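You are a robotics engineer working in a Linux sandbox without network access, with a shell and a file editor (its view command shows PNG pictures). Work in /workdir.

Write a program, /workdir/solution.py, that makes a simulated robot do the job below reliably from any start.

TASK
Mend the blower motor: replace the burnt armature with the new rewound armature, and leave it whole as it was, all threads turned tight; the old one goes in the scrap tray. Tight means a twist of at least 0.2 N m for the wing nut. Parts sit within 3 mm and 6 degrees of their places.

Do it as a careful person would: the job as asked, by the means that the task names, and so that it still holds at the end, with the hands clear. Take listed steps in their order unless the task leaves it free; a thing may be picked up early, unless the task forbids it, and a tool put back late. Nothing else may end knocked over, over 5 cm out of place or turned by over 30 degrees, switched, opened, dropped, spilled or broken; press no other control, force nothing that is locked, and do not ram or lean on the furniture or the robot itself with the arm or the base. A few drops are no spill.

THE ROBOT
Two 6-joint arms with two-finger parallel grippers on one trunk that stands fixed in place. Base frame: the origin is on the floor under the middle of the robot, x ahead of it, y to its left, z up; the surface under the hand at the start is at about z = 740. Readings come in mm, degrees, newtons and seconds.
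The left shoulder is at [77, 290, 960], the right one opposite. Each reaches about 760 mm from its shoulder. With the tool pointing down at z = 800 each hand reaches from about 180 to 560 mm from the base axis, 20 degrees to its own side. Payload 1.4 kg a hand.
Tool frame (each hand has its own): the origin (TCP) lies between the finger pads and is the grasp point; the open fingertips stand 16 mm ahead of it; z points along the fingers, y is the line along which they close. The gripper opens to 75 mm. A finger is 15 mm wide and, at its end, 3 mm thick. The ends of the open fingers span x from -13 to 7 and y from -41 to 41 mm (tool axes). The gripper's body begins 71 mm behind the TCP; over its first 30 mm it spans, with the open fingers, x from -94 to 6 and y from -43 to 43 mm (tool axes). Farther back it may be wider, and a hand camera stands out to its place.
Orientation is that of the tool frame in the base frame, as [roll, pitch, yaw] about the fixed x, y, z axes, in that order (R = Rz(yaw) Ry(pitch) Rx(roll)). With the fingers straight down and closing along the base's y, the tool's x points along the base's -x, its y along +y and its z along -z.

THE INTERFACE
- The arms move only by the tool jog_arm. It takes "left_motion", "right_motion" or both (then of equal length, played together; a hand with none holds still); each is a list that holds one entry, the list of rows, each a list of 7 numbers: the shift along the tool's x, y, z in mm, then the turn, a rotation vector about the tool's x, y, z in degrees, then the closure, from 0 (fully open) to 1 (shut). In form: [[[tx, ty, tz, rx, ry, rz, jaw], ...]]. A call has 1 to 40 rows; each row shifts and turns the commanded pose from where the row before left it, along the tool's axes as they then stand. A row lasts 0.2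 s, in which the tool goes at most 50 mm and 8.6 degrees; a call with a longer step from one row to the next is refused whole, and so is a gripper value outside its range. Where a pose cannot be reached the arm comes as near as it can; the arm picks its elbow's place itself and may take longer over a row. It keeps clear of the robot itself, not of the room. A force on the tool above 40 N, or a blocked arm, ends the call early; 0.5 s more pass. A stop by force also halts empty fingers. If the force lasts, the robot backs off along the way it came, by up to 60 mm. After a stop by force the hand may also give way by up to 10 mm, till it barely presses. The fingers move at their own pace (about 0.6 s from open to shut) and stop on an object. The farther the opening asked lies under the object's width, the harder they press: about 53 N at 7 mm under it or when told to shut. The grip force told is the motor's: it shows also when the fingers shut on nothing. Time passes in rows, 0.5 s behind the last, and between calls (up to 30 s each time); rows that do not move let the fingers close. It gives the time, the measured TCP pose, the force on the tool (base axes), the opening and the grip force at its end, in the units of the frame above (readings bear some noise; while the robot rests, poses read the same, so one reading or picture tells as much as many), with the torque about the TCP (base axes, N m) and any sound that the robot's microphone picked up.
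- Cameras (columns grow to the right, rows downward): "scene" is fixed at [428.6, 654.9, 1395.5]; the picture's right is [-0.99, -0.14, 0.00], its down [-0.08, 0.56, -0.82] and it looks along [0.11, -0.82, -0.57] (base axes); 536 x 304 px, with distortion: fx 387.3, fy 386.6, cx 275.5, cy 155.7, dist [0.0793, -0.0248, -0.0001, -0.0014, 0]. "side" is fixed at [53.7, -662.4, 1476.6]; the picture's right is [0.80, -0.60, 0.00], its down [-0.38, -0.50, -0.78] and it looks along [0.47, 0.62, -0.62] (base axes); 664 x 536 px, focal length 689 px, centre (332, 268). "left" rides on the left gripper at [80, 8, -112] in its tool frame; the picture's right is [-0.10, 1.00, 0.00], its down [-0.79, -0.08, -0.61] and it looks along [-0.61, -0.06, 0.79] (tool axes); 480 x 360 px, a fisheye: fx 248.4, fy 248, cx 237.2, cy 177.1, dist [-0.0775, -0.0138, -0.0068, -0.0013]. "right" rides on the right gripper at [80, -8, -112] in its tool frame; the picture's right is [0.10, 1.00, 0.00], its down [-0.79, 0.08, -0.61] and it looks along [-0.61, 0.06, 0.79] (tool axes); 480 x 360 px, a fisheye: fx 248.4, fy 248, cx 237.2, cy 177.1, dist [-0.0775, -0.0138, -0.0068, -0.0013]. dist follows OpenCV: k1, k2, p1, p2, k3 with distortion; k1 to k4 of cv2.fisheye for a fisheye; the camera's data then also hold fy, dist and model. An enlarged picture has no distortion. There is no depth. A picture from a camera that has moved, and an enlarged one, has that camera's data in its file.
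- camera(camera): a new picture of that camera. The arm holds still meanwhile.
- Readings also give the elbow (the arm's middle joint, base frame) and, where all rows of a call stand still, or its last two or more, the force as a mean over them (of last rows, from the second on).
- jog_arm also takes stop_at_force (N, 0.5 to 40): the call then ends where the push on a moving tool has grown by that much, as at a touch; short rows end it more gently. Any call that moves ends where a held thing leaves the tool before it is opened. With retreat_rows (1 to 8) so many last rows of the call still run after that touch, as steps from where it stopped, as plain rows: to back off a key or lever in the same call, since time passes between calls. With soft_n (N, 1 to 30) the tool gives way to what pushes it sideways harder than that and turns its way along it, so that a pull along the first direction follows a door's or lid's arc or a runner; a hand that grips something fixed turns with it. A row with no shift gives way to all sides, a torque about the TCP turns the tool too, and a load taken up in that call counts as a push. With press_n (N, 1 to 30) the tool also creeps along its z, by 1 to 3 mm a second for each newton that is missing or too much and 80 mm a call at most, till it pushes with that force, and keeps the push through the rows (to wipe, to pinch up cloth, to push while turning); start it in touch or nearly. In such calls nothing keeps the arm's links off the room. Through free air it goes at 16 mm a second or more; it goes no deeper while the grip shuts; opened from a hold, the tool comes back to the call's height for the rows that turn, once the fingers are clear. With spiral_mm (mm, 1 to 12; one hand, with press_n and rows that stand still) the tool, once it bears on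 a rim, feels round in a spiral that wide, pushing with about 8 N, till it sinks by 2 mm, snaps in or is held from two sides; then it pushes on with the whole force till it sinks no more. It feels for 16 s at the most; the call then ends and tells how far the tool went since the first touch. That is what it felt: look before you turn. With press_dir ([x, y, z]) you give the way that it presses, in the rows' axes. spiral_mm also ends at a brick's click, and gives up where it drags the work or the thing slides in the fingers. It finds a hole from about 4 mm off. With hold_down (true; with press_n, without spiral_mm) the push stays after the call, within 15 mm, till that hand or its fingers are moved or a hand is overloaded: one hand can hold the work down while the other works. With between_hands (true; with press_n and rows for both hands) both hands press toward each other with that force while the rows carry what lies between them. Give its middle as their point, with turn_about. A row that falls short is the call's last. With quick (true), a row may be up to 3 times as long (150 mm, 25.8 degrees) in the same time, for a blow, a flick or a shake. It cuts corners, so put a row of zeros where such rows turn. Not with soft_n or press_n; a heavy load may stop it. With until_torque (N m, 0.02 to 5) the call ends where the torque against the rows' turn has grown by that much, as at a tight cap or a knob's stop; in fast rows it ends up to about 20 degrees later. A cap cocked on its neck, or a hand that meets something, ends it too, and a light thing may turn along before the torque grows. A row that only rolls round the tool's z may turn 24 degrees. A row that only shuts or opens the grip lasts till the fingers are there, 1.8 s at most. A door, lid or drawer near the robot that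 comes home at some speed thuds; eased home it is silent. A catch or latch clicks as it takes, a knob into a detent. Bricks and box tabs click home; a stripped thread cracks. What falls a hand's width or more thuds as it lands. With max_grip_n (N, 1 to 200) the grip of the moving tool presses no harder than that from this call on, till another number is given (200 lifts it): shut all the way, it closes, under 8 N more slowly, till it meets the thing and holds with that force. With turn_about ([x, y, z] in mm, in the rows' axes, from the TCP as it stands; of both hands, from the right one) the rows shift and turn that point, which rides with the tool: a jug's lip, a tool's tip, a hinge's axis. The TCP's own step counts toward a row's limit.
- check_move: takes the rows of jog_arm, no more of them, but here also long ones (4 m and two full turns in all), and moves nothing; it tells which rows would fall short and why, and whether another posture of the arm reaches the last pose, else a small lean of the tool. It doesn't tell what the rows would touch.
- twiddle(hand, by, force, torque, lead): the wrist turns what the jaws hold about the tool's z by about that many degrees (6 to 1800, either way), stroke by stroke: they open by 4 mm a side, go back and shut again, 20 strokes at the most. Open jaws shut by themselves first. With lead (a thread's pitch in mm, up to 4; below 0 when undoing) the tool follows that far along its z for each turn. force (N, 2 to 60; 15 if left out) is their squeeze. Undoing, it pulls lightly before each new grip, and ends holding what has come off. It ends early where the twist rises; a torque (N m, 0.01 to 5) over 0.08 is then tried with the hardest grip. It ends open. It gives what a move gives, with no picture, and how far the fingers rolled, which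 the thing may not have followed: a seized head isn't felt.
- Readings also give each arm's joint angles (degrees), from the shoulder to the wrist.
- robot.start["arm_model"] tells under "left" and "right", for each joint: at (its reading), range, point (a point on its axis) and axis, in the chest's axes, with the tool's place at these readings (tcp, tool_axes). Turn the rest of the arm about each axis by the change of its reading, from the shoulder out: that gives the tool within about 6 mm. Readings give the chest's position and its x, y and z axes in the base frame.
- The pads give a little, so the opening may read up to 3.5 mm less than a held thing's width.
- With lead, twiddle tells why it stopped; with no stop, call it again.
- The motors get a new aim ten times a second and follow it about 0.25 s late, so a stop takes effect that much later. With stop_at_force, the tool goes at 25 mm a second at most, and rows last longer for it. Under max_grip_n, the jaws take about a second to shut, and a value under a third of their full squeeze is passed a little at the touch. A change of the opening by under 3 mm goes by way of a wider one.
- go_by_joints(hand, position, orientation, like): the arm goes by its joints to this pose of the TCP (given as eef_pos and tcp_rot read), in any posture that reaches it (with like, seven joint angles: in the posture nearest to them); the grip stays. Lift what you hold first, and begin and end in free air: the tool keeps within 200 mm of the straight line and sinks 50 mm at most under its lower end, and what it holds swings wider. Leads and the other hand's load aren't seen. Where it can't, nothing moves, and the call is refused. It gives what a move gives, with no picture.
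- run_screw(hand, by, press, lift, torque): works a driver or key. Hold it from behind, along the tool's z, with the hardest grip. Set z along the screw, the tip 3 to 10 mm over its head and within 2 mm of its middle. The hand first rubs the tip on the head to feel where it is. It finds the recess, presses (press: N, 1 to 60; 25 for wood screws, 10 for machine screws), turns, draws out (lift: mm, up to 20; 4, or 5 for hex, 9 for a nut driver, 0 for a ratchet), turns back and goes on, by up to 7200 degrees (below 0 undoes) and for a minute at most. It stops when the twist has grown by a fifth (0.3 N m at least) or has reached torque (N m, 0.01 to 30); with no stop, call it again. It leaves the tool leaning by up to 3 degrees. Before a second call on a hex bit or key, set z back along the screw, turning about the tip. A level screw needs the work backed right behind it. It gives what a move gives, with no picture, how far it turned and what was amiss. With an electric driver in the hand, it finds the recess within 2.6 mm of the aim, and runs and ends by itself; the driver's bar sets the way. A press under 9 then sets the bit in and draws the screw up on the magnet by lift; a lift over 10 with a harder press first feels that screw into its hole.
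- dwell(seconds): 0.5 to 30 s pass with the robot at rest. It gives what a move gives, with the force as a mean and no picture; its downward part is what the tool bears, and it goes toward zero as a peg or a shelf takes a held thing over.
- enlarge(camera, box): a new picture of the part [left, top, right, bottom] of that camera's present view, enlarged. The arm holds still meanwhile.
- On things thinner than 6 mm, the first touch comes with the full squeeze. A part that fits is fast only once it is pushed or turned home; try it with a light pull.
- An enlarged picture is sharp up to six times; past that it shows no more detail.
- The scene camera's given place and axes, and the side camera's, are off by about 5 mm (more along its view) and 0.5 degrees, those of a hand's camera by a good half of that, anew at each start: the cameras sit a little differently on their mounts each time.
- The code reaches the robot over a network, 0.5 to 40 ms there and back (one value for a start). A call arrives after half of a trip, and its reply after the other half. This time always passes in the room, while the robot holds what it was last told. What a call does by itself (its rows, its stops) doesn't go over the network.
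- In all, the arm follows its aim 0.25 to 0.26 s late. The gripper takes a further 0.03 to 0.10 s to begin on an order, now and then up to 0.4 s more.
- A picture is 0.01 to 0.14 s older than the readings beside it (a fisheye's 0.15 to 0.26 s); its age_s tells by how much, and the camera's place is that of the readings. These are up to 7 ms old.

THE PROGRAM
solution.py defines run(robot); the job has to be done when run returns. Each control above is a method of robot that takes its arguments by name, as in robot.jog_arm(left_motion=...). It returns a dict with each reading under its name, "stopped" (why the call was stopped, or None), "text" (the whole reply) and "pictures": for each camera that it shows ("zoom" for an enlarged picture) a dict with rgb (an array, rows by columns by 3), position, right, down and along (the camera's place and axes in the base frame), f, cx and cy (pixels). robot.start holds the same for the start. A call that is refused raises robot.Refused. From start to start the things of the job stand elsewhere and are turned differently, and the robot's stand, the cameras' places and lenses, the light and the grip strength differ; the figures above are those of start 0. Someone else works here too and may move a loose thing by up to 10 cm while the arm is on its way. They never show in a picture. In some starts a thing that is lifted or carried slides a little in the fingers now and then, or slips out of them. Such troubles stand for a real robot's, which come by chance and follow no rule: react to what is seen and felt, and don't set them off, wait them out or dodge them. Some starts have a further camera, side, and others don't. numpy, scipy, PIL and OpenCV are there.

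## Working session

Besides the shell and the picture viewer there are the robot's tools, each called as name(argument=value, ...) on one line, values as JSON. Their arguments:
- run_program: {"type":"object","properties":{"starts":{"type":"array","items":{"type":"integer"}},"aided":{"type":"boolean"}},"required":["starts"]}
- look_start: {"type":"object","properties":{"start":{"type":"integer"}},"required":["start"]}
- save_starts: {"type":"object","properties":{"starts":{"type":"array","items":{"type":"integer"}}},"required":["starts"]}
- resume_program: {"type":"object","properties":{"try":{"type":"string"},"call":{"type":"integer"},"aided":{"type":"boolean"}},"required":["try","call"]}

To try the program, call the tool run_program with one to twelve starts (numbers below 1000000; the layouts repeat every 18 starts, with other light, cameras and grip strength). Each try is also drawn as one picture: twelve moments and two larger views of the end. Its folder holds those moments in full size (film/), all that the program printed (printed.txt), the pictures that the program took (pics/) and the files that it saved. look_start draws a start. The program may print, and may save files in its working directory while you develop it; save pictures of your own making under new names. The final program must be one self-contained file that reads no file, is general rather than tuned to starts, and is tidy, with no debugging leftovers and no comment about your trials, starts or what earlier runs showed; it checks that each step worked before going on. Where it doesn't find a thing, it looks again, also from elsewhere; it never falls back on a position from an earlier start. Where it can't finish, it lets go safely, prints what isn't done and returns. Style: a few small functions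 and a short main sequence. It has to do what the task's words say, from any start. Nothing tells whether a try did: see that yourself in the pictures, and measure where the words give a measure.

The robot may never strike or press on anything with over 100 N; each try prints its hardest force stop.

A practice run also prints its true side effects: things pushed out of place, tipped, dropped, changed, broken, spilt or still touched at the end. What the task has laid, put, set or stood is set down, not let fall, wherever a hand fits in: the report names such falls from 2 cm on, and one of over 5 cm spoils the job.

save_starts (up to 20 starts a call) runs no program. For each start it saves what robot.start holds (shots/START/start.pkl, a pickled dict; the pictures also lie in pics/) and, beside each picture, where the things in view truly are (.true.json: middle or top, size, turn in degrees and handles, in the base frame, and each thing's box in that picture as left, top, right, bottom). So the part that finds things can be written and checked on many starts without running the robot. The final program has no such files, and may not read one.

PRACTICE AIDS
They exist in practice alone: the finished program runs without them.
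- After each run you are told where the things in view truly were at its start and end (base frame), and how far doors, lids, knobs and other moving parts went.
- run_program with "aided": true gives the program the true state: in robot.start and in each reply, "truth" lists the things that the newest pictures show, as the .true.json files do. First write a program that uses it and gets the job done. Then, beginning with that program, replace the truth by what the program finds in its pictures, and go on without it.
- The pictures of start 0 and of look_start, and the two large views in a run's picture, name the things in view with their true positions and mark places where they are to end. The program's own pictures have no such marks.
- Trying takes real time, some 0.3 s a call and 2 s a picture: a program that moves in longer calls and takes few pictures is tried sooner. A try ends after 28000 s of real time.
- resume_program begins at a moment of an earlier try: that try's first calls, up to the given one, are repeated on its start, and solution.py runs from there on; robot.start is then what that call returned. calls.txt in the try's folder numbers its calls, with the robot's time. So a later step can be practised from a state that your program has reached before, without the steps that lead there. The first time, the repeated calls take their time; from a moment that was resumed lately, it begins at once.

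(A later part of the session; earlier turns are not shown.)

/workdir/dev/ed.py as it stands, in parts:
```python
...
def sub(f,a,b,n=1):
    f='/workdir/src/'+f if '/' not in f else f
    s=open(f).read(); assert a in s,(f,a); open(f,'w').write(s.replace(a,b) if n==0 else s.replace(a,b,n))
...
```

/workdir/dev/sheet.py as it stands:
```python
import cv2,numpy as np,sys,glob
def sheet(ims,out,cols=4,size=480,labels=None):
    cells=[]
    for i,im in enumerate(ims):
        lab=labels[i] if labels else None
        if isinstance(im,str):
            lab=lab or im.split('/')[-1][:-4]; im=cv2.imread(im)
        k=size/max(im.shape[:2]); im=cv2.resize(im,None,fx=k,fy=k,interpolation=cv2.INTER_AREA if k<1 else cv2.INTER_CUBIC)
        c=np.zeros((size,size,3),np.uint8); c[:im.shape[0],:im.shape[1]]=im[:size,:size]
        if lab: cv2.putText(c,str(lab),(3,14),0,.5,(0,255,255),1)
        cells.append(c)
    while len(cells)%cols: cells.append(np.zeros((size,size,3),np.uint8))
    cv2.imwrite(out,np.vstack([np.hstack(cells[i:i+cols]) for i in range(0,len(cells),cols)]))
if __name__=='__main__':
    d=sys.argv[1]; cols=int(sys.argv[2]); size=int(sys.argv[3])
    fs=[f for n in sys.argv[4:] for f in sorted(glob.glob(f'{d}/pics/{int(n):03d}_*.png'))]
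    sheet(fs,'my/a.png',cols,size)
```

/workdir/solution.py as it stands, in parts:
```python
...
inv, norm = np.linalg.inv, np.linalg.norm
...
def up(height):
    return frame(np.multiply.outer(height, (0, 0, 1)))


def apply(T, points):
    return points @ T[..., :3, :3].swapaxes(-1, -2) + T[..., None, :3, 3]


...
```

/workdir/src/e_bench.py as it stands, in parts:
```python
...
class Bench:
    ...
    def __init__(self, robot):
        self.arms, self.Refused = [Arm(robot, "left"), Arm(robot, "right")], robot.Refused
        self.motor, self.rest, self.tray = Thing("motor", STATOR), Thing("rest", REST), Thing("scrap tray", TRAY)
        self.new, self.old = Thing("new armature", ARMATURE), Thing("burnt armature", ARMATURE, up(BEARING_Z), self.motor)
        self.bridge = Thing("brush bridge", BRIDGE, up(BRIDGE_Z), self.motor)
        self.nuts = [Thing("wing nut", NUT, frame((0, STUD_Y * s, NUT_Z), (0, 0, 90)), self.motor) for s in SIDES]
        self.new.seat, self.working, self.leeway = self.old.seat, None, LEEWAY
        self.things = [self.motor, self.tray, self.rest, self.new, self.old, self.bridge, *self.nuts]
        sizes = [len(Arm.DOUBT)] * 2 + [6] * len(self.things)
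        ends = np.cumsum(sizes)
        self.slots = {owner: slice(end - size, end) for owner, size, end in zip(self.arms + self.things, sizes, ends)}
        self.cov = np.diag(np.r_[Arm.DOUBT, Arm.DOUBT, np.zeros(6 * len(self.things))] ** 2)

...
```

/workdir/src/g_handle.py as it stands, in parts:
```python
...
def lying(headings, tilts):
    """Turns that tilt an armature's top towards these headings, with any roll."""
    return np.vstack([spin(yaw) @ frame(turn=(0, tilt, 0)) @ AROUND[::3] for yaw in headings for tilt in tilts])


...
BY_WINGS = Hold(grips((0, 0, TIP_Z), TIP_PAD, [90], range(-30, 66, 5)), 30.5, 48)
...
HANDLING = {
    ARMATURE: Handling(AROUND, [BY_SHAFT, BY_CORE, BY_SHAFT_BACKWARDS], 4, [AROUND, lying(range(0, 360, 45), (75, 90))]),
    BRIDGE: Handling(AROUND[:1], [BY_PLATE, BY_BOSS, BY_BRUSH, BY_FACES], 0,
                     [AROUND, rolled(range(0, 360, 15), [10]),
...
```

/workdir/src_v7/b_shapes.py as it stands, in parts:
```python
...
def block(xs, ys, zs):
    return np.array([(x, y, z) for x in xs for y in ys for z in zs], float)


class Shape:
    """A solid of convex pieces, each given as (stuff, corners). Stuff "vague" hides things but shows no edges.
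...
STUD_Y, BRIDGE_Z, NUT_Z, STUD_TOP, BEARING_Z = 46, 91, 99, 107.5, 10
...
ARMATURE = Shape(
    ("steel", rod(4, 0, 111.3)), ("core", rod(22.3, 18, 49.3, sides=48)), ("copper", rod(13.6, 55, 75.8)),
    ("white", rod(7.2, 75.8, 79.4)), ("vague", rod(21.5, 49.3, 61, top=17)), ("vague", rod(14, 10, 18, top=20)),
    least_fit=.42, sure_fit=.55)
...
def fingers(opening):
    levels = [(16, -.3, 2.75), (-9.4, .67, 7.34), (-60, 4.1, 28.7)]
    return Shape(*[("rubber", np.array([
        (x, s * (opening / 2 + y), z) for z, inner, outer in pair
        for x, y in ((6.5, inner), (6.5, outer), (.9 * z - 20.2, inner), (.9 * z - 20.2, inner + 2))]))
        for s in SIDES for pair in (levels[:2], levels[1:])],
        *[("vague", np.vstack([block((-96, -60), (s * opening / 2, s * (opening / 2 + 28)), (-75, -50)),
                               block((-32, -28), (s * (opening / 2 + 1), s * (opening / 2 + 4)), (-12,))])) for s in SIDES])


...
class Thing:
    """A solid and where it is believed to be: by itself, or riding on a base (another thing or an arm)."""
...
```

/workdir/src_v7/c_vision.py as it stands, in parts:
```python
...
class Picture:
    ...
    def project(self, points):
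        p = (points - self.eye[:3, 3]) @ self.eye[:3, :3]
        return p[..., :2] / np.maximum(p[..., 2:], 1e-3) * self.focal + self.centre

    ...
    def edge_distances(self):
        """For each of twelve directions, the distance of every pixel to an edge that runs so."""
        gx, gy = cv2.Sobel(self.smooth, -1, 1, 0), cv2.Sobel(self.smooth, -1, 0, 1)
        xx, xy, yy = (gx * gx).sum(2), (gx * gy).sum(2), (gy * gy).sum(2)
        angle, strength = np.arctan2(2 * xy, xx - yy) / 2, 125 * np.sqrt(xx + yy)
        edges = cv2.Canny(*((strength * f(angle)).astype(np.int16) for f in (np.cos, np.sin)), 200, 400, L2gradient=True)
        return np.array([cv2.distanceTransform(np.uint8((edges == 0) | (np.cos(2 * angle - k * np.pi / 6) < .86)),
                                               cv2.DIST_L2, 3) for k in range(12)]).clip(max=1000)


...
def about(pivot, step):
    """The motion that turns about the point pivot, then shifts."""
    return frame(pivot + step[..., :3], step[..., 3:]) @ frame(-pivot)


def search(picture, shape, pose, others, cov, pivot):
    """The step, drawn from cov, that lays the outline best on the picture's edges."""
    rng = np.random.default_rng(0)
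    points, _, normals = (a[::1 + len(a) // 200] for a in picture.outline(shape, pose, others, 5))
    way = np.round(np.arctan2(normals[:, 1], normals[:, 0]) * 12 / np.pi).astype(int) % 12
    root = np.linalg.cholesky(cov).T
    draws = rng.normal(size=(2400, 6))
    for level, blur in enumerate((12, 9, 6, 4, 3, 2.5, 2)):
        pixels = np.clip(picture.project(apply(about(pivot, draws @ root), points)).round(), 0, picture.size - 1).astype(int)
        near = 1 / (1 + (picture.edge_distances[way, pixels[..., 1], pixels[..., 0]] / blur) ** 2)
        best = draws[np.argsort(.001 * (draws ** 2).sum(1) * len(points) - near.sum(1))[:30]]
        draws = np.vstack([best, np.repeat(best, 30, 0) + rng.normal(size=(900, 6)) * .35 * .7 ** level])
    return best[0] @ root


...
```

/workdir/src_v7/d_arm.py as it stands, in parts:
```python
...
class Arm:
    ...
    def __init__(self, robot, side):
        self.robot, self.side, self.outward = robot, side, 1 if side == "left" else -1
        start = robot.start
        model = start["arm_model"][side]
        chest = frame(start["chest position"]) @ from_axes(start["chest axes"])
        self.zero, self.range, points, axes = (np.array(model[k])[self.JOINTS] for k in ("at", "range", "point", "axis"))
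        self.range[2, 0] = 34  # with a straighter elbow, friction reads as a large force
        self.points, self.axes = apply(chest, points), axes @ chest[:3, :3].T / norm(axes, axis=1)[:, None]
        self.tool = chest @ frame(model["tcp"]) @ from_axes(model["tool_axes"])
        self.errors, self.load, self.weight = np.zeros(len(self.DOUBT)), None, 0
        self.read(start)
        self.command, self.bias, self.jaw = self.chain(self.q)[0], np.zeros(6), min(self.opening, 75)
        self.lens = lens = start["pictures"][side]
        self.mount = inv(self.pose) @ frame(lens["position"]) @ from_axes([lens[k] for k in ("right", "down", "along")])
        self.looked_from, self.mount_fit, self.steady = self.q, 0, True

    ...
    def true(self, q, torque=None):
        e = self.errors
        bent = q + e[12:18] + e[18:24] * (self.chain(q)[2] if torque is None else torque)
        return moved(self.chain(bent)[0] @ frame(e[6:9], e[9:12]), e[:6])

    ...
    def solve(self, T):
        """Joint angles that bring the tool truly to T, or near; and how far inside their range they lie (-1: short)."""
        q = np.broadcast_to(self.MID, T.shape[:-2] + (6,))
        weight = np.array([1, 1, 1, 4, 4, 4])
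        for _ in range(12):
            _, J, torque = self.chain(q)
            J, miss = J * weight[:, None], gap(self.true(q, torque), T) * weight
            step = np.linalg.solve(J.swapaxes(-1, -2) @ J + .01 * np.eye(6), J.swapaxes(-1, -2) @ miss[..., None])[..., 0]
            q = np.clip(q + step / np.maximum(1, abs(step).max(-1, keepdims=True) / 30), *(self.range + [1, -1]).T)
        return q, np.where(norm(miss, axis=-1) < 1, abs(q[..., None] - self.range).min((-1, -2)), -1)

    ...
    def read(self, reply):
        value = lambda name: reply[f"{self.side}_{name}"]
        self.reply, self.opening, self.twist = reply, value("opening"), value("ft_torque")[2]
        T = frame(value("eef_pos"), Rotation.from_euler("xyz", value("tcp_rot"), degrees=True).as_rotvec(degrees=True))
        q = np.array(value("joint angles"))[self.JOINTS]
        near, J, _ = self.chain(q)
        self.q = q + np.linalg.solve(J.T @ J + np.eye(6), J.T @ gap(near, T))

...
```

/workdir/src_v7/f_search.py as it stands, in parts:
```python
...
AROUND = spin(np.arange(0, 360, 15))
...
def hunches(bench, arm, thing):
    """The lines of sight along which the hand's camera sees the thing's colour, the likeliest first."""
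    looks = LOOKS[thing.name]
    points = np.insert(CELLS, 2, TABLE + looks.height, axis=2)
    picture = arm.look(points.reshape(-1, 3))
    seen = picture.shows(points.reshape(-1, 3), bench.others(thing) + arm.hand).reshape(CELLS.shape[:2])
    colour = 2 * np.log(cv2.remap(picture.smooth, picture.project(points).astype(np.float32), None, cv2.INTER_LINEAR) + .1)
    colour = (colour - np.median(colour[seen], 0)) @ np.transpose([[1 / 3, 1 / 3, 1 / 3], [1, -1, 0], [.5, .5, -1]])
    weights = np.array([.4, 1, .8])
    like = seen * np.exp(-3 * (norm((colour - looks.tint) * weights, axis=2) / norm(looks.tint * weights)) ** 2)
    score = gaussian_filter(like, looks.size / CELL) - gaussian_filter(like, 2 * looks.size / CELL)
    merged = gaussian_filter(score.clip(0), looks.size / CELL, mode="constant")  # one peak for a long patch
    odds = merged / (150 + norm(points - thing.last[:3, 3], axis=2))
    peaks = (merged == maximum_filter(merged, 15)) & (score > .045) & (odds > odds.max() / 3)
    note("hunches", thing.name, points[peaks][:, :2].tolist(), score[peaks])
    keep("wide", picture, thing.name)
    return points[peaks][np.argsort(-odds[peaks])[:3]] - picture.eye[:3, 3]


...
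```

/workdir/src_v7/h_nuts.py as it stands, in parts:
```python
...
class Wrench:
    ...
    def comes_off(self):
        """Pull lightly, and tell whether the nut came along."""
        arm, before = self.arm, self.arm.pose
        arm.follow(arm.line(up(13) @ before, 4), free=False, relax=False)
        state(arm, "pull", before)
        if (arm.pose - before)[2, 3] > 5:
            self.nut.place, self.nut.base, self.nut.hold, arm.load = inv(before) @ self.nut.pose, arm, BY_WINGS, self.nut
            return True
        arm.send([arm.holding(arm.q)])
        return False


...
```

```bash
cd /workdir; export PYTHONPATH=$PYTHONPATH:dev; python3 - <<'E'
from ed import *
sub('src/b_shapes.py','''    return Shape(*[("rubber", np.array([
        (x, s * (opening / 2 + y), z) for z, inner, outer in pair
        for x, y in ((6.5, inner), (6.5, outer), (.9 * z - 20.2, inner), (.9 * z - 20.2, inner + 2))]))
        for s in SIDES for pair in (levels[:2], levels[1:])],
        *[("vague", np.vstack([block((-96, -60), (s * opening / 2, s * (opening / 2 + 28)), (-75, -50)),
                               block((-32, -28), (s * (opening / 2 + 1), s * (opening / 2 + 4)), (-12,))])) for s in SIDES])
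''','''    blades = [np.array([(x, y, z) for z, inner, outer in pair
                        for x, y in ((6.5, inner), (6.5, outer), (.9 * z - 20.2, inner), (.9 * z - 20.2, inner + 2))])
              for pair in (levels[:2], levels[1:])]
    root = np.vstack([block((-96, -60), (0, 28), (-75, -50)), block((-32, -28), (1, 4), (-12,))])
    opened = lambda corners, side: (corners + (0, opening / 2, 0)) * (1, side, 1)
    return Shape(*[("rubber", opened(blade, s)) for s in SIDES for blade in blades],
                 *[("vague", opened(root, s)) for s in SIDES])
''')
sub('src/c_vision.py','''        edges = cv2.Canny(*((strength * f(angle)).astype(np.int16) for f in (np.cos, np.sin)), 200, 400, L2gradient=True)
''','''        slopes = [(strength * part(angle)).astype(np.int16) for part in (np.cos, np.sin)]
        edges = cv2.Canny(*slopes, 200, 400, L2gradient=True)
''')
sub('src/c_vision.py','''        pixels = np.clip(picture.project(apply(about(pivot, draws @ root), points)).round(), 0, picture.size - 1).astype(int)
''','''        pixels = picture.project(apply(about(pivot, draws @ root), points))
        pixels = np.clip(pixels.round(), 0, picture.size - 1).astype(int)
''')
sub('src/d_arm.py','''        self.zero, self.range, points, axes = (np.array(model[k])[self.JOINTS] for k in ("at", "range", "point", "axis"))
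''','''        self.zero, self.range, points, axes = (
            np.array(model[key])[self.JOINTS] for key in ("at", "range", "point", "axis"))
''')
sub('src/d_arm.py','''            step = np.linalg.solve(J.swapaxes(-1, -2) @ J + .01 * np.eye(6), J.swapaxes(-1, -2) @ miss[..., None])[..., 0]
''','''            JT = J.swapaxes(-1, -2)
            step = np.linalg.solve(JT @ J + .01 * np.eye(6), JT @ miss[..., None])[..., 0]
''')
sub('src/e_bench.py','''        self.new, self.old = Thing("new armature", ARMATURE), Thing("burnt armature", ARMATURE, up(BEARING_Z), self.motor)
''','''        self.new = Thing("new armature", ARMATURE)
        self.old = Thing("burnt armature", ARMATURE, up(BEARING_Z), self.motor)
''')
sub('src/f_search.py','''    colour = 2 * np.log(cv2.remap(picture.smooth, picture.project(points).astype(np.float32), None, cv2.INTER_LINEAR) + .1)
''','''    pixels = picture.project(points).astype(np.float32)
    colour = 2 * np.log(cv2.remap(picture.smooth, pixels, None, cv2.INTER_LINEAR) + .1)
''')
sub('src/g_handle.py','''BY_SHAFT_BACKWARDS], 4, [AROUND, lying(range(0, 360, 45), (75, 90))]),''','''BY_SHAFT_BACKWARDS], 4,
                       [AROUND, lying(range(0, 360, 45), (75, 90))]),''')
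sub('src/h_nuts.py','''            self.nut.place, self.nut.base, self.nut.hold, arm.load = inv(before) @ self.nut.pose, arm, BY_WINGS, self.nut
''','''            self.nut.place, self.nut.base = inv(before) @ self.nut.pose, arm
            arm.load, self.nut.hold = self.nut, BY_WINGS
''')
import numpy as np
def load(d):
    g={}
    for f in ('a_frames','b_shapes'): exec(open(f'{d}/{f}.py').read(),g)
    return g
a,b=load('src'),load('src_v7')
for o in (0,30,75): print(np.allclose(a['fingers'](o).corners,b['fingers'](o).corners), (a['fingers'](o).stuff==b['fingers'](o).stuff).all())
E
V=plan,wrench,TROUBLE,lower,travel sh dev/all.sh; python3 dev/drysum.py | cut -c1-200; grep -c "is mended" /tmp/dry.txt; python3 dev/final.py; awk 'length>120{print FNR": "length}' solution.py
```

```text
True True
True True
True True

0: >(368,109)l24 >(329,70)l11 bruL20/26 >(388,210)l20 burR40/27 burR40/27 >(525,-311)l39 newL40/27 newL40/27 bruL20/26 winL25/29 winL10/31  126  436  37190 19 
1: >(408,170)l20 >(349,200)l11 bruL20/20 >(352,90)l20 burL20/24 >(547,-161)l62 newL20/30 bruL20/20 winL20/30 winL10/25  111  430  36305 16 
2: >(368,109)l24 >(329,70)l11 bruL20/26 >(388,210)l20 burR40/27 burR40/27 >(525,-389)l39 newL20/30 newL20/30 bruL20/26 winL25/29 winL10/31  126  435  37095 19 
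3: >(330,300)l0 >(390,310)l0 bruL1/27 >(330,40)l0 burL50/25 >(474,-212)l38 newL20/30 bruL1/27 winL5/31 winL5/31  105  349  33020 14 
4: >(368,109)l24 >(329,70)l11 bruL20/26 >(388,210)l20 burR40/27 burR40/27 >(525,-389)l39 newL40/27 newL40/27 bruL20/26 winL25/29 winL10/31  126  436  37240 15 
5: >(369,210)l11 >(330,170)l0 bruL5/27 >(330,310)l0 burR50/25 burR50/25 >(537,-281)l26 newL10/31 newL10/31 bruL5/27 winL10/31 winL5/30  120  354  33780 16 
6: >(369,210)l11 >(330,170)l0 bruL5/27 >(390,310)l0 burR50/25 burR50/25 >(537,-281)l26 newL20/30 newL20/30 bruL5/27 winL10/31 winL5/30  120  354  33900 19 
7: >(369,160)l14 >(330,120)l0 bruL15/27 >(391,260)l14 burR40/26 burR40/26 >(525,-339)l39 newR40/26 bruL15/27 bruL15/27 winL15/30 winL5/27  125  435  37055 19 
8: >(370,310)l0 >(330,270)l0 bruL1/27 >(390,410)l0 burL40/27 >(525,-111)l39 newL40/27 bruL1/27 winL5/31 winL5/31  105  352  33605 16 
9: >(369,160)l14 >(330,120)l0 bruL15/27 >(391,260)l14 burR40/26 burR40/26 >(525,-339)l39 newL40/27 newL40/27 bruL15/27 winL15/30 winL5/27  126  434  36910 20 
10: >(370,260)l0 >(370,330)l0 bruL1/27 >(390,430)l0 burL40/26 >(511,-160)l39 newL10/31 bruL1/27 winL5/28 winL5/31  105  348  33245 14 
11: >(330,400)l0 >(390,410)l0 bruL1/27 >(330,140)l0 burL40/27 >(475,-111)l39 newL30/29 bruL1/27 winL5/31 winL5/31  105  348  33145 13 
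12: >(370,260)l0 >(330,220)l0 bruL1/27 >(390,360)l0 burL40/26 >(511,-160)l39 newL30/29 bruL1/27 winL5/28 winL5/31  105  348  33215 13 
13: >(370,260)l0 >(330,220)l0 bruL1/27 >(390,360)l0 burL40/26 >(511,-160)l39 newL10/31 bruL1/27 winL5/28 winL5/31  105  348  33165 16 
14: >(389,260)l14 >(330,250)l0 bruL15/27 >(411,360)l14 burR40/26 burR40/26 >(525,-261)l39 newL20/30 newL20/30 bruL15/27 winL15/30 winL5/27  126  434  37160 19 
15: >(330,310)l0 >(390,310)l0 bruL1/27 >(350,410)l0 burR40/25 burR40/25 >(487,-283)l39 newL10/31 newL10/31 bruL1/27 winL5/31 winL5/31  120  353  33915 19 
16: >(330,400)l0 >(390,410)l0 bruL1/27 >(330,510)l0 burL40/27 >(475,-111)l39 newL10/31 bruL1/27 winL5/31 winL5/31  105  348  33355 16 
17: >(369,210)l11 >(330,170)l0 bruL5/27 >(390,310)l0 burR50/25 burR50/25 >(537,-281)l26 newL30/29 newL30/29 bruL5/27 winL10/31 winL5/30  120  354  33930 18 
18
unused []
undefined set()
1352 lines; over 125: []
```

```bash
cd /workdir; cp solution.py my/final_a.py; rm -rf src_v7; cp -r src src_v7; md5sum solution.py; grep -n -E "note\(|snap\(|dump\(|open\(|pickle|truth" solution.py
```

```text
2da5af7ee0c509ff800b743b9757c9c6  solution.py
```

run_program(starts=[119,120,121,122,123,124,125,126,127,128,129,130])

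```text
start 119: the program ran to its end; ended at 1260 s after 665 calls; force stops 0; side effects: none; picture: runs/057_start119/film.png
truly, at the start (base frame, mm): rewound armature middle [582.0, 69.0, 796.0], turned 36.0 degrees; brush bridge middle [447.0, 270.0, 831.0], turned -90.0 degrees; wing nut middle [447.0, 316.0, 848.0], turned -90.0 degrees; wing nut middle [447.0, 224.0, 848.0], turned -90.0 degrees; burnt armature middle [447.0, 270.0, 806.0], turned -90.0 degrees; scrap top [465.0, -150.0, 744.0], turned -90.0 degrees; scrap tray middle [465.0, -150.0, 755.0], turned -90.0 degrees
truly, at the end (base frame, mm): rewound armature middle [447.0, 270.0, 806.0], turned 34.0 degrees; brush bridge middle [447.0, 270.0, 831.0], turned -90.0 degrees; wing nut middle [447.0, 316.0, 848.0], turned -119.0 degrees; wing nut middle [447.0, 224.0, 848.0], turned -128.0 degrees; burnt armature middle [476.0, -138.0, 767.0], turned -33.0 degrees; scrap top [465.0, -150.0, 744.0], turned -90.0 degrees; scrap tray middle [465.0, -150.0, 755.0], turned -90.0 degrees
Trouble: the wing nut is not where it was.
The motor is mended.

start 120: the program ran to its end; ended at 1286 s after 729 calls; force stops 0; side effects: none; picture: runs/057_start120/film.png
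truly, at the start (base frame, mm): rewound armature middle [602.0, 147.0, 796.0], turned 112.0 degrees; brush bridge middle [497.0, 220.0, 831.0], turned -90.0 degrees; wing nut middle [497.0, 266.0, 848.0], turned -90.0 degrees; wing nut middle [497.0, 174.0, 848.0], turned -90.0 degrees; burnt armature middle [497.0, 220.0, 806.0], turned -90.0 degrees; scrap top [515.0, -200.0, 744.0], turned -90.0 degrees; scrap tray middle [515.0, -200.0, 755.0], turned -90.0 degrees
truly, at the end (base frame, mm): rewound armature middle [497.0, 220.0, 806.0], turned 118.0 degrees; brush bridge middle [496.0, 220.0, 831.0], turned -90.0 degrees; wing nut middle [497.0, 266.0, 848.0], turned -127.0 degrees; wing nut middle [497.0, 174.0, 848.0], turned -125.0 degrees; burnt armature middle [539.0, -183.0, 767.0], turned -21.0 degrees; scrap top [515.0, -200.0, 744.0], turned -90.0 degrees; scrap tray middle [515.0, -200.0, 755.0], turned -90.0 degrees
The motor is mended.

start 121: the program ran to its end; ended at 1131 s after 588 calls; force stops 0; side effects: none; picture: runs/057_start121/film.png
truly, at the start (base frame, mm): rewound armature middle [484.0, 92.0, 796.0], turned -54.0 degrees; brush bridge middle [497.0, 220.0, 831.0], turned -90.0 degrees; wing nut middle [497.0, 266.0, 848.0], turned -90.0 degrees; wing nut middle [497.0, 174.0, 848.0], turned -90.0 degrees; burnt armature middle [497.0, 220.0, 806.0], turned -90.0 degrees; scrap top [515.0, -200.0, 744.0], turned -90.0 degrees; scrap tray middle [515.0, -200.0, 755.0], turned -90.0 degrees
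truly, at the end (base frame, mm): rewound armature middle [497.0, 220.0, 806.0], turned -55.0 degrees; brush bridge middle [497.0, 220.0, 831.0], turned -90.0 degrees; wing nut middle [497.0, 266.0, 848.0], turned -102.0 degrees; wing nut middle [497.0, 174.0, 848.0], turned -122.0 degrees; burnt armature middle [517.0, -185.0, 767.0], turned -1.0 degrees; scrap top [515.0, -199.0, 744.0], turned -90.0 degrees; scrap tray middle [515.0, -199.0, 755.0], turned -90.0 degrees
The motor is mended.

start 122: the program ran to its end; ended at 1328 s after 747 calls; force stops 0; side effects: none; picture: runs/057_start122/film.png
truly, at the start (base frame, mm): rewound armature middle [389.0, 115.0, 796.0], turned 137.0 degrees; brush bridge middle [497.0, 120.0, 831.0], turned -90.0 degrees; wing nut middle [497.0, 166.0, 848.0], turned -90.0 degrees; wing nut middle [497.0, 74.0, 848.0], turned -90.0 degrees; burnt armature middle [497.0, 120.0, 806.0], turned -90.0 degrees; scrap top [515.0, -300.0, 744.0], turned -90.0 degrees; scrap tray middle [515.0, -300.0, 755.0], turned -90.0 degrees
truly, at the end (base frame, mm): rewound armature middle [497.0, 120.0, 806.0], turned 145.0 degrees; brush bridge middle [497.0, 120.0, 831.0], turned -90.0 degrees; wing nut middle [497.0, 166.0, 848.0], turned -159.0 degrees; wing nut middle [497.0, 74.0, 848.0], turned -131.0 degrees; burnt armature middle [528.0, -281.0, 767.0], turned -20.0 degrees; scrap top [515.0, -299.0, 744.0], turned -90.0 degrees; scrap tray middle [515.0, -299.0, 755.0], turned -90.0 degrees
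The motor is mended.

start 123: the program ran to its end; ended at 1306 s after 695 calls; force stops 0; side effects: none; picture: runs/057_start123/film.png
truly, at the start (base frame, mm): rewound armature middle [269.0, 179.0, 796.0], turned 8.0 degrees; brush bridge middle [447.0, 170.0, 831.0], turned -90.0 degrees; wing nut middle [447.0, 216.0, 848.0], turned -90.0 degrees; wing nut middle [447.0, 124.0, 848.0], turned -90.0 degrees; burnt armature middle [447.0, 170.0, 806.0], turned -90.0 degrees; scrap top [465.0, -250.0, 744.0], turned -90.0 degrees; scrap tray middle [465.0, -250.0, 755.0], turned -90.0 degrees
truly, at the end (base frame, mm): rewound armature middle [447.0, 170.0, 806.0], turned 12.0 degrees; brush bridge middle [447.0, 171.0, 831.0], turned 90.0 degrees; wing nut middle [447.0, 216.0, 848.0], turned -124.0 degrees; wing nut middle [447.0, 124.0, 848.0], turned -129.0 degrees; burnt armature middle [474.0, -236.0, 767.0], turned -22.0 degrees; scrap top [465.0, -250.0, 744.0], turned -90.0 degrees; scrap tray middle [465.0, -250.0, 755.0], turned -90.0 degrees
Trouble: the brush bridge slipped out.
Trouble: left arm: stopped in row 1 (left hand): the held thing left the tool; the commanded pose is now the measured one.
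Trouble: the brush bridge slipped out.
The motor is mended.

start 124: the program ran to its end; ended at 1143 s after 602 calls; force stops 0; side effects: none; picture: runs/057_start124/film.png
truly, at the start (base frame, mm): rewound armature middle [349.0, 164.0, 796.0], turned -117.0 degrees; brush bridge middle [447.0, 270.0, 831.0], turned -90.0 degrees; wing nut middle [447.0, 316.0, 848.0], turned -90.0 degrees; wing nut middle [447.0, 224.0, 848.0], turned -90.0 degrees; burnt armature middle [447.0, 270.0, 806.0], turned -90.0 degrees; scrap top [465.0, -150.0, 744.0], turned -90.0 degrees; scrap tray middle [465.0, -150.0, 755.0], turned -90.0 degrees; leaflet middle [640.0, 191.0, 873.0], turned -95.0 degrees
truly, at the end (base frame, mm): rewound armature middle [447.0, 270.0, 806.0], turned -109.0 degrees; brush bridge middle [447.0, 270.0, 831.0], turned -90.0 degrees; wing nut middle [447.0, 316.0, 848.0], turned -120.0 degrees; wing nut middle [447.0, 224.0, 848.0], turned -133.0 degrees; burnt armature middle [496.0, -137.0, 767.0], turned -18.0 degrees; scrap top [465.0, -150.0, 744.0], turned -90.0 degrees; scrap tray middle [465.0, -150.0, 755.0], turned -90.0 degrees; leaflet middle [640.0, 191.0, 873.0], turned -95.0 degrees
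Trouble: the new armature slipped out.
Trouble: left arm: stopped in row 1 (left hand): the held thing left the tool; the commanded pose is now the measured one.
The motor is mended.

start 125: the program ran to its end; ended at 1156 s after 616 calls; force stops 0; side effects: none; picture: runs/057_start125/film.png
truly, at the start (base frame, mm): rewound armature middle [605.0, 134.0, 796.0], turned 111.0 degrees; brush bridge middle [497.0, 170.0, 831.0], turned -90.0 degrees; wing nut middle [497.0, 216.0, 848.0], turned -90.0 degrees; wing nut middle [497.0, 124.0, 848.0], turned -90.0 degrees; burnt armature middle [497.0, 170.0, 806.0], turned -90.0 degrees; scrap top [515.0, -250.0, 744.0], turned -90.0 degrees; scrap tray middle [515.0, -250.0, 755.0], turned -90.0 degrees
truly, at the end (base frame, mm): rewound armature middle [497.0, 170.0, 806.0], turned 118.0 degrees; brush bridge middle [497.0, 171.0, 831.0], turned -90.0 degrees; wing nut middle [497.0, 216.0, 848.0], turned -139.0 degrees; wing nut middle [497.0, 124.0, 848.0], turned 172.0 degrees; burnt armature middle [534.0, -267.0, 767.0], turned -147.0 degrees; scrap top [515.0, -250.0, 744.0], turned -90.0 degrees; scrap tray middle [515.0, -250.0, 755.0], turned -90.0 degrees
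The motor is mended.

start 126: the program ran to its end; ended at 1506 s after 893 calls; force stops 0; side effects: none; picture: runs/057_start126/film.png
truly, at the start (base frame, mm): rewound armature middle [634.0, 114.0, 796.0], turned 174.0 degrees; brush bridge middle [497.0, 70.0, 831.0], turned -90.0 degrees; wing nut middle [497.0, 116.0, 848.0], turned -90.0 degrees; wing nut middle [497.0, 24.0, 848.0], turned -90.0 degrees; burnt armature middle [497.0, 70.0, 806.0], turned -90.0 degrees; scrap top [515.0, -350.0, 744.0], turned -90.0 degrees
truly, at the end (base frame, mm): rewound armature middle [497.0, 70.0, 806.0], turned 178.0 degrees; brush bridge middle [496.0, 70.0, 831.0], turned -90.0 degrees; wing nut middle [497.0, 116.0, 848.0], turned -125.0 degrees; wing nut middle [497.0, 24.0, 848.0], turned -139.0 degrees; burnt armature middle [520.0, -343.0, 767.0], turned -23.0 degrees; scrap top [515.0, -350.0, 744.0], turned -90.0 degrees; scrap tray middle [515.0, -350.0, 755.0], turned -90.0 degrees
Trouble: the right arm cannot follow a path.
Trouble: the brush bridge is not where it was.
The motor is mended.

start 127: the program ran to its end; ended at 1366 s after 803 calls; force stops 0; side effects: none; picture: runs/057_start127/film.png
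truly, at the start (base frame, mm): rewound armature middle [447.0, 308.0, 796.0], turned -38.0 degrees; brush bridge middle [547.0, 220.0, 831.0], turned -90.0 degrees; wing nut middle [547.0, 266.0, 848.0], turned -90.0 degrees; wing nut middle [547.0, 174.0, 848.0], turned -90.0 degrees; burnt armature middle [547.0, 220.0, 806.0], turned -90.0 degrees; scrap top [565.0, -200.0, 744.0], turned -90.0 degrees; scrap tray middle [565.0, -200.0, 755.0], turned -90.0 degrees
truly, at the end (base frame, mm): rewound armature middle [547.0, 220.0, 806.0], turned -33.0 degrees; brush bridge middle [546.0, 220.0, 831.0], turned -90.0 degrees; wing nut middle [547.0, 266.0, 848.0], turned -129.0 degrees; wing nut middle [547.0, 174.0, 848.0], turned -138.0 degrees; burnt armature middle [556.0, -187.0, 767.0], turned 172.0 degrees; scrap top [565.0, -200.0, 744.0], turned -90.0 degrees; scrap tray middle [565.0, -200.0, 755.0], turned -90.0 degrees
The motor is mended.

start 128: the program ran to its end; ended at 1373 s after 787 calls; force stops 0; side effects: none; picture: runs/057_start128/film.png
truly, at the start (base frame, mm): rewound armature middle [583.0, 224.0, 796.0], turned 44.0 degrees; brush bridge middle [497.0, 70.0, 831.0], turned -90.0 degrees; wing nut middle [497.0, 116.0, 848.0], turned -90.0 degrees; wing nut middle [497.0, 24.0, 848.0], turned -90.0 degrees; burnt armature middle [497.0, 70.0, 806.0], turned -90.0 degrees; scrap top [515.0, -350.0, 744.0], turned -90.0 degrees; scrap tray middle [515.0, -350.0, 755.0], turned -90.0 degrees
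truly, at the end (base frame, mm): rewound armature middle [497.0, 70.0, 806.0], turned 44.0 degrees; brush bridge middle [496.0, 70.0, 831.0], turned -90.0 degrees; wing nut middle [497.0, 116.0, 848.0], turned -133.0 degrees; wing nut middle [497.0, 24.0, 848.0], turned -155.0 degrees; burnt armature middle [527.0, -329.0, 767.0], turned -21.0 degrees; scrap top [515.0, -350.0, 744.0], turned -90.0 degrees; scrap tray middle [515.0, -350.0, 755.0], turned -90.0 degrees
The motor is mended.

start 129: the program ran to its end; ended at 1204 s after 642 calls; force stops 0; side effects: none; picture: runs/057_start129/film.png
truly, at the start (base frame, mm): rewound armature middle [549.0, 120.0, 796.0], turned 142.0 degrees; brush bridge middle [447.0, 170.0, 831.0], turned -90.0 degrees; wing nut middle [447.0, 216.0, 848.0], turned -90.0 degrees; wing nut middle [447.0, 124.0, 848.0], turned -90.0 degrees; burnt armature middle [447.0, 170.0, 806.0], turned -90.0 degrees; scrap top [465.0, -250.0, 744.0], turned -90.0 degrees; scrap tray middle [465.0, -250.0, 755.0], turned -90.0 degrees
truly, at the end (base frame, mm): rewound armature middle [447.0, 170.0, 806.0], turned 147.0 degrees; brush bridge middle [447.0, 169.0, 831.0], turned -90.0 degrees; wing nut middle [447.0, 216.0, 848.0], turned -121.0 degrees; wing nut middle [447.0, 124.0, 848.0], turned -129.0 degrees; burnt armature middle [481.0, -276.0, 764.0], turned -146.0 degrees; scrap top [465.0, -250.0, 744.0], turned -90.0 degrees; scrap tray middle [465.0, -250.0, 755.0], turned -90.0 degrees
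The motor is mended.

start 130: the program ran to its end; ended at 1380 s after 780 calls; force stops 0; side effects: none; picture: runs/057_start130/film.png
truly, at the start (base frame, mm): rewound armature middle [591.0, 6.0, 796.0], turned -89.0 degrees; brush bridge middle [497.0, 70.0, 831.0], turned -90.0 degrees; wing nut middle [497.0, 116.0, 848.0], turned -90.0 degrees; wing nut middle [497.0, 24.0, 848.0], turned -90.0 degrees; burnt armature middle [497.0, 70.0, 806.0], turned -90.0 degrees; scrap top [515.0, -350.0, 744.0], turned -90.0 degrees
truly, at the end (base frame, mm): rewound armature middle [497.0, 70.0, 806.0], turned -83.0 degrees; brush bridge middle [497.0, 71.0, 831.0], turned -90.0 degrees; wing nut middle [497.0, 116.0, 848.0], turned -110.0 degrees; wing nut middle [497.0, 24.0, 848.0], turned -140.0 degrees; burnt armature middle [524.0, -332.0, 767.0], turned -22.0 degrees; scrap top [515.0, -349.0, 744.0], turned -90.0 degrees; scrap tray middle [515.0, -349.0, 755.0], turned -90.0 degrees
The motor is mended.
```

```bash
cd /workdir; ls runs/057_start123 runs/057_start123/film; ls runs/057_start123/pics | wc -l; ls runs/057_start123/pics | grep png | tr '\n' ' ' | cut -c1-1500; python3 -c "
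import json,glob
for f in glob.glob('shots/0/pics/*left.true.json'): print(json.dumps(json.load(open(f)))[:1800])"
```

```text
runs/057_start123:
calls.txt
film
film.png
pics
printed.txt
solution.py

runs/057_start123/film:
00_0s.png
01_36s.png
02_95s.png
03_138s.png
04_201s.png
05_290s.png
06_455s.png
07_634s.png
08_787s.png
09_920s.png
10_1134s.png
11_1306s.png
368
000_left.png 000_right.png 000_scene.png 000_side.png 007_zoom.png 008_zoom.png 009_zoom.png 010_zoom.png 012_zoom.png 013_zoom.png 014_zoom.png 015_zoom.png 016_zoom.png 018_zoom.png 019_zoom.png 026_zoom.png 027_zoom.png 028_zoom.png 029_zoom.png 030_zoom.png 031_zoom.png 033_zoom.png 034_zoom.png 039_zoom.png 040_zoom.png 041_zoom.png 042_zoom.png 043_zoom.png 044_zoom.png 050_zoom.png 051_zoom.png 052_zoom.png 053_zoom.png 059_zoom.png 060_zoom.png 061_zoom.png 062_zoom.png 063_zoom.png 064_zoom.png 070_zoom.png 074_zoom.png 082_zoom.png 107_zoom.png 130_zoom.png 150_zoom.png 156_zoom.png 162_zoom.png 166_zoom.png 167_zoom.png 168_zoom.png 169_zoom.png 170_zoom.png 175_zoom.png 178_zoom.png 187_zoom.png 208_zoom.png 228_zoom.png 248_zoom.png 253_zoom.png 259_zoom.png 263_zoom.png 264_zoom.png 265_zoom.png 266_zoom.png 267_zoom.png 268_zoom.png 275_zoom.png 278_zoom.png 285_zoom.png 294_zoom.png 295_zoom.png 296_zoom.png 297_zoom.png 298_zoom.png 299_zoom.png 300_zoom.png 301_zoom.png 302_zoom.png 303_zoom.png 308_zoom.png 309_zoom.png 310_zoom.png 311_zoom.png 312_zoom.png 313_zoom.png 314_zoom.png 318_zoom.png 321_zoom.png 327_zoom.png 332_zoom.png 340_zoom.png 341_zoom.png 342_zoom.png 343_zoom.png 344_zoom.png 345_zoom.png 346_zoom.png 347_zoom.png 348_zoom.png 349_zoom.png 353_zoom.png 354_zoom.png 355_zoom.png 356_zoom.png 357_zoom.png 358_zoom.png 359_zoom.png 360_zoom.png 361_zoom.png 362_zoom.png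 363_zoom.png 367_zoom.png 368_zoom.png 369_zoom.png 370_zoom.png 371
{"time_s": 0.0, "things": [{"name": "rewound armature", "centre": [634.0, 115.0, 796.0], "size": [45.0, 45.0, 112.0], "yaw": 174.0, "tilt": 0, "foot_top_z": [740.0, 852.0], "box": [239, 208, 261, 251]}, {"name": "brush bridge", "centre": [497.0, 70.0, 831.0], "size": [114.0, 29.0, 32.0], "yaw": -90.0, "tilt": 0, "foot_top_z": [815.0, 847.0], "box": [183, 186, 251, 207]}, {"name": "wing nut", "centre": [497.0, 116.0, 848.0], "size": [32.0, 13.0, 18.0], "yaw": -90.0, "tilt": 0, "foot_top_z": [839.0, 857.0], "box": [234, 195, 254, 207]}, {"name": "wing nut", "centre": [497.0, 24.0, 848.0], "size": [32.0, 13.0, 18.0], "yaw": -90.0, "tilt": 0, "foot_top_z": [839.0, 857.0], "box": [183, 198, 197, 208]}, {"name": "burnt armature", "centre": [497.0, 70.0, 806.0], "size": [45.0, 45.0, 112.0], "yaw": -90.0, "tilt": 0, "foot_top_z": [750.0, 862.0], "box": [206, 170, 231, 211]}, {"name": "scrap", "top": [515.0, -350.0, 744.0], "size": [154.0, 104.0], "yaw": -90.0}]}
```

View /workdir/runs/057_start123/film.png

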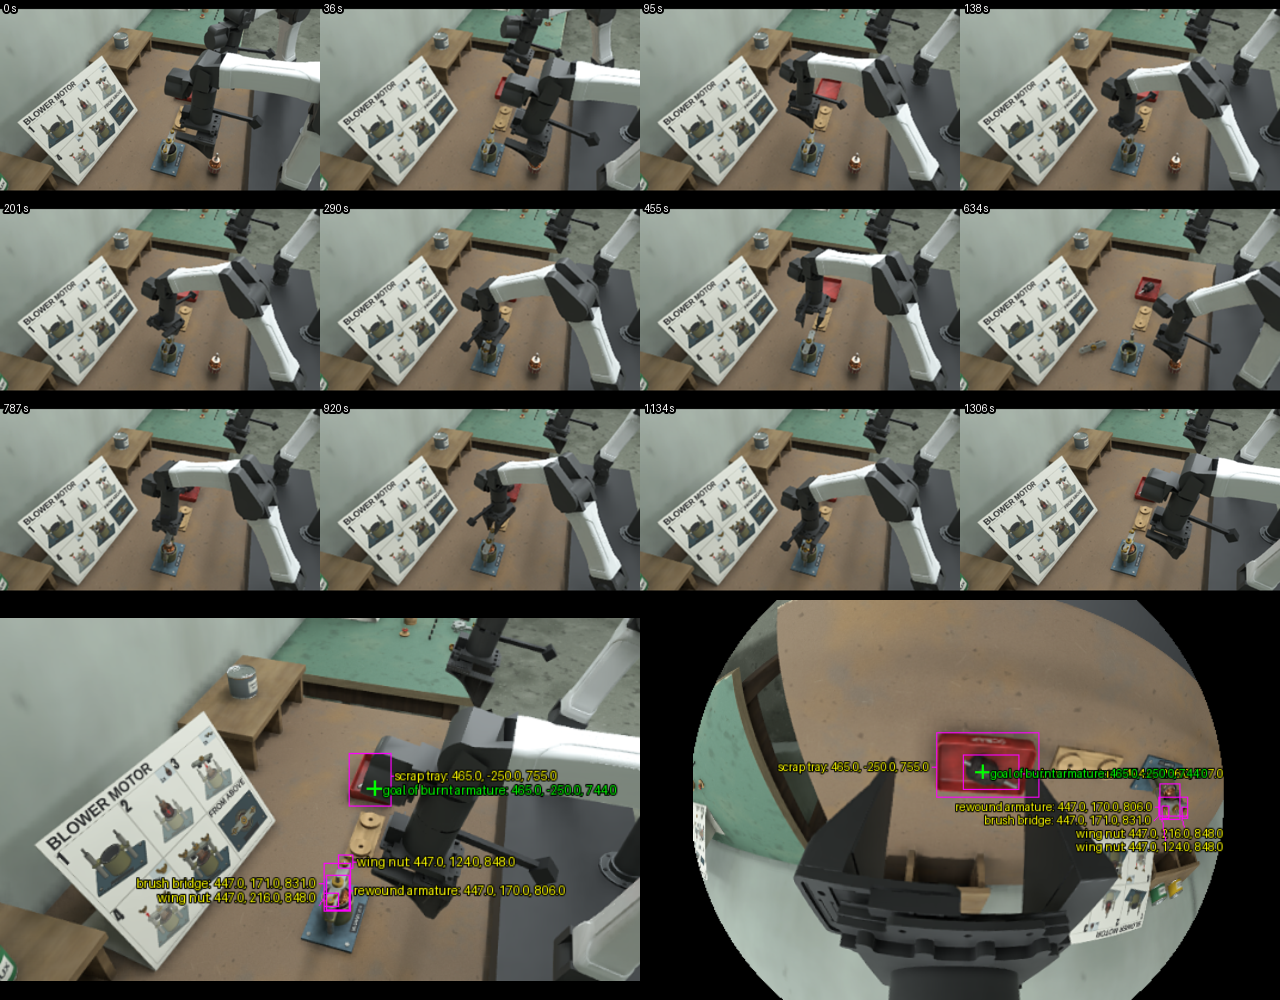

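```bash
cd /workdir; export PYTHONPATH=$PYTHONPATH:dev; ls runs/057_start123/pics | grep png | tr '\n' ' ' | cut -c1490-; python3 -c "
from sheet import sheet
import glob
fs=sorted(glob.glob('runs/057_start123/pics/*_zoom.png'))
pick=[f for f in fs if int(f.split('/')[-1][:3]) in (275,278,285)]+[f for f in fs if 455<=int(f.split('/')[-1][:3])<=500][:17]
sheet(pick,'my/a.png',5,360)"
```

```text
oom.png 371_zoom.png 372_zoom.png 373_zoom.png 377_zoom.png 378_zoom.png 379_zoom.png 380_zoom.png 381_zoom.png 382_zoom.png 383_zoom.png 387_zoom.png 390_zoom.png 398_zoom.png 403_zoom.png 406_zoom.png 418_zoom.png 421_zoom.png 422_zoom.png 423_zoom.png 424_zoom.png 425_zoom.png 426_zoom.png 431_zoom.png 434_zoom.png 444_zoom.png 450_zoom.png 451_zoom.png 452_zoom.png 453_zoom.png 454_zoom.png 455_zoom.png 456_zoom.png 457_zoom.png 458_zoom.png 464_zoom.png 467_zoom.png 481_zoom.png 486_zoom.png 490_zoom.png 496_zoom.png 500_zoom.png 501_zoom.png 502_zoom.png 503_zoom.png 504_zoom.png 505_zoom.png 511_zoom.png 514_zoom.png 521_zoom.png 526_zoom.png 530_zoom.png 537_zoom.png 556_zoom.png 575_zoom.png 622_zoom.png 625_zoom.png 626_zoom.png 627_zoom.png 628_zoom.png 629_zoom.png 634_zoom.png 637_zoom.png 648_zoom.png 653_zoom.png 658_zoom.png 664_zoom.png 685_zoom.png 704_zoom.png 753_zoom.png 
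```

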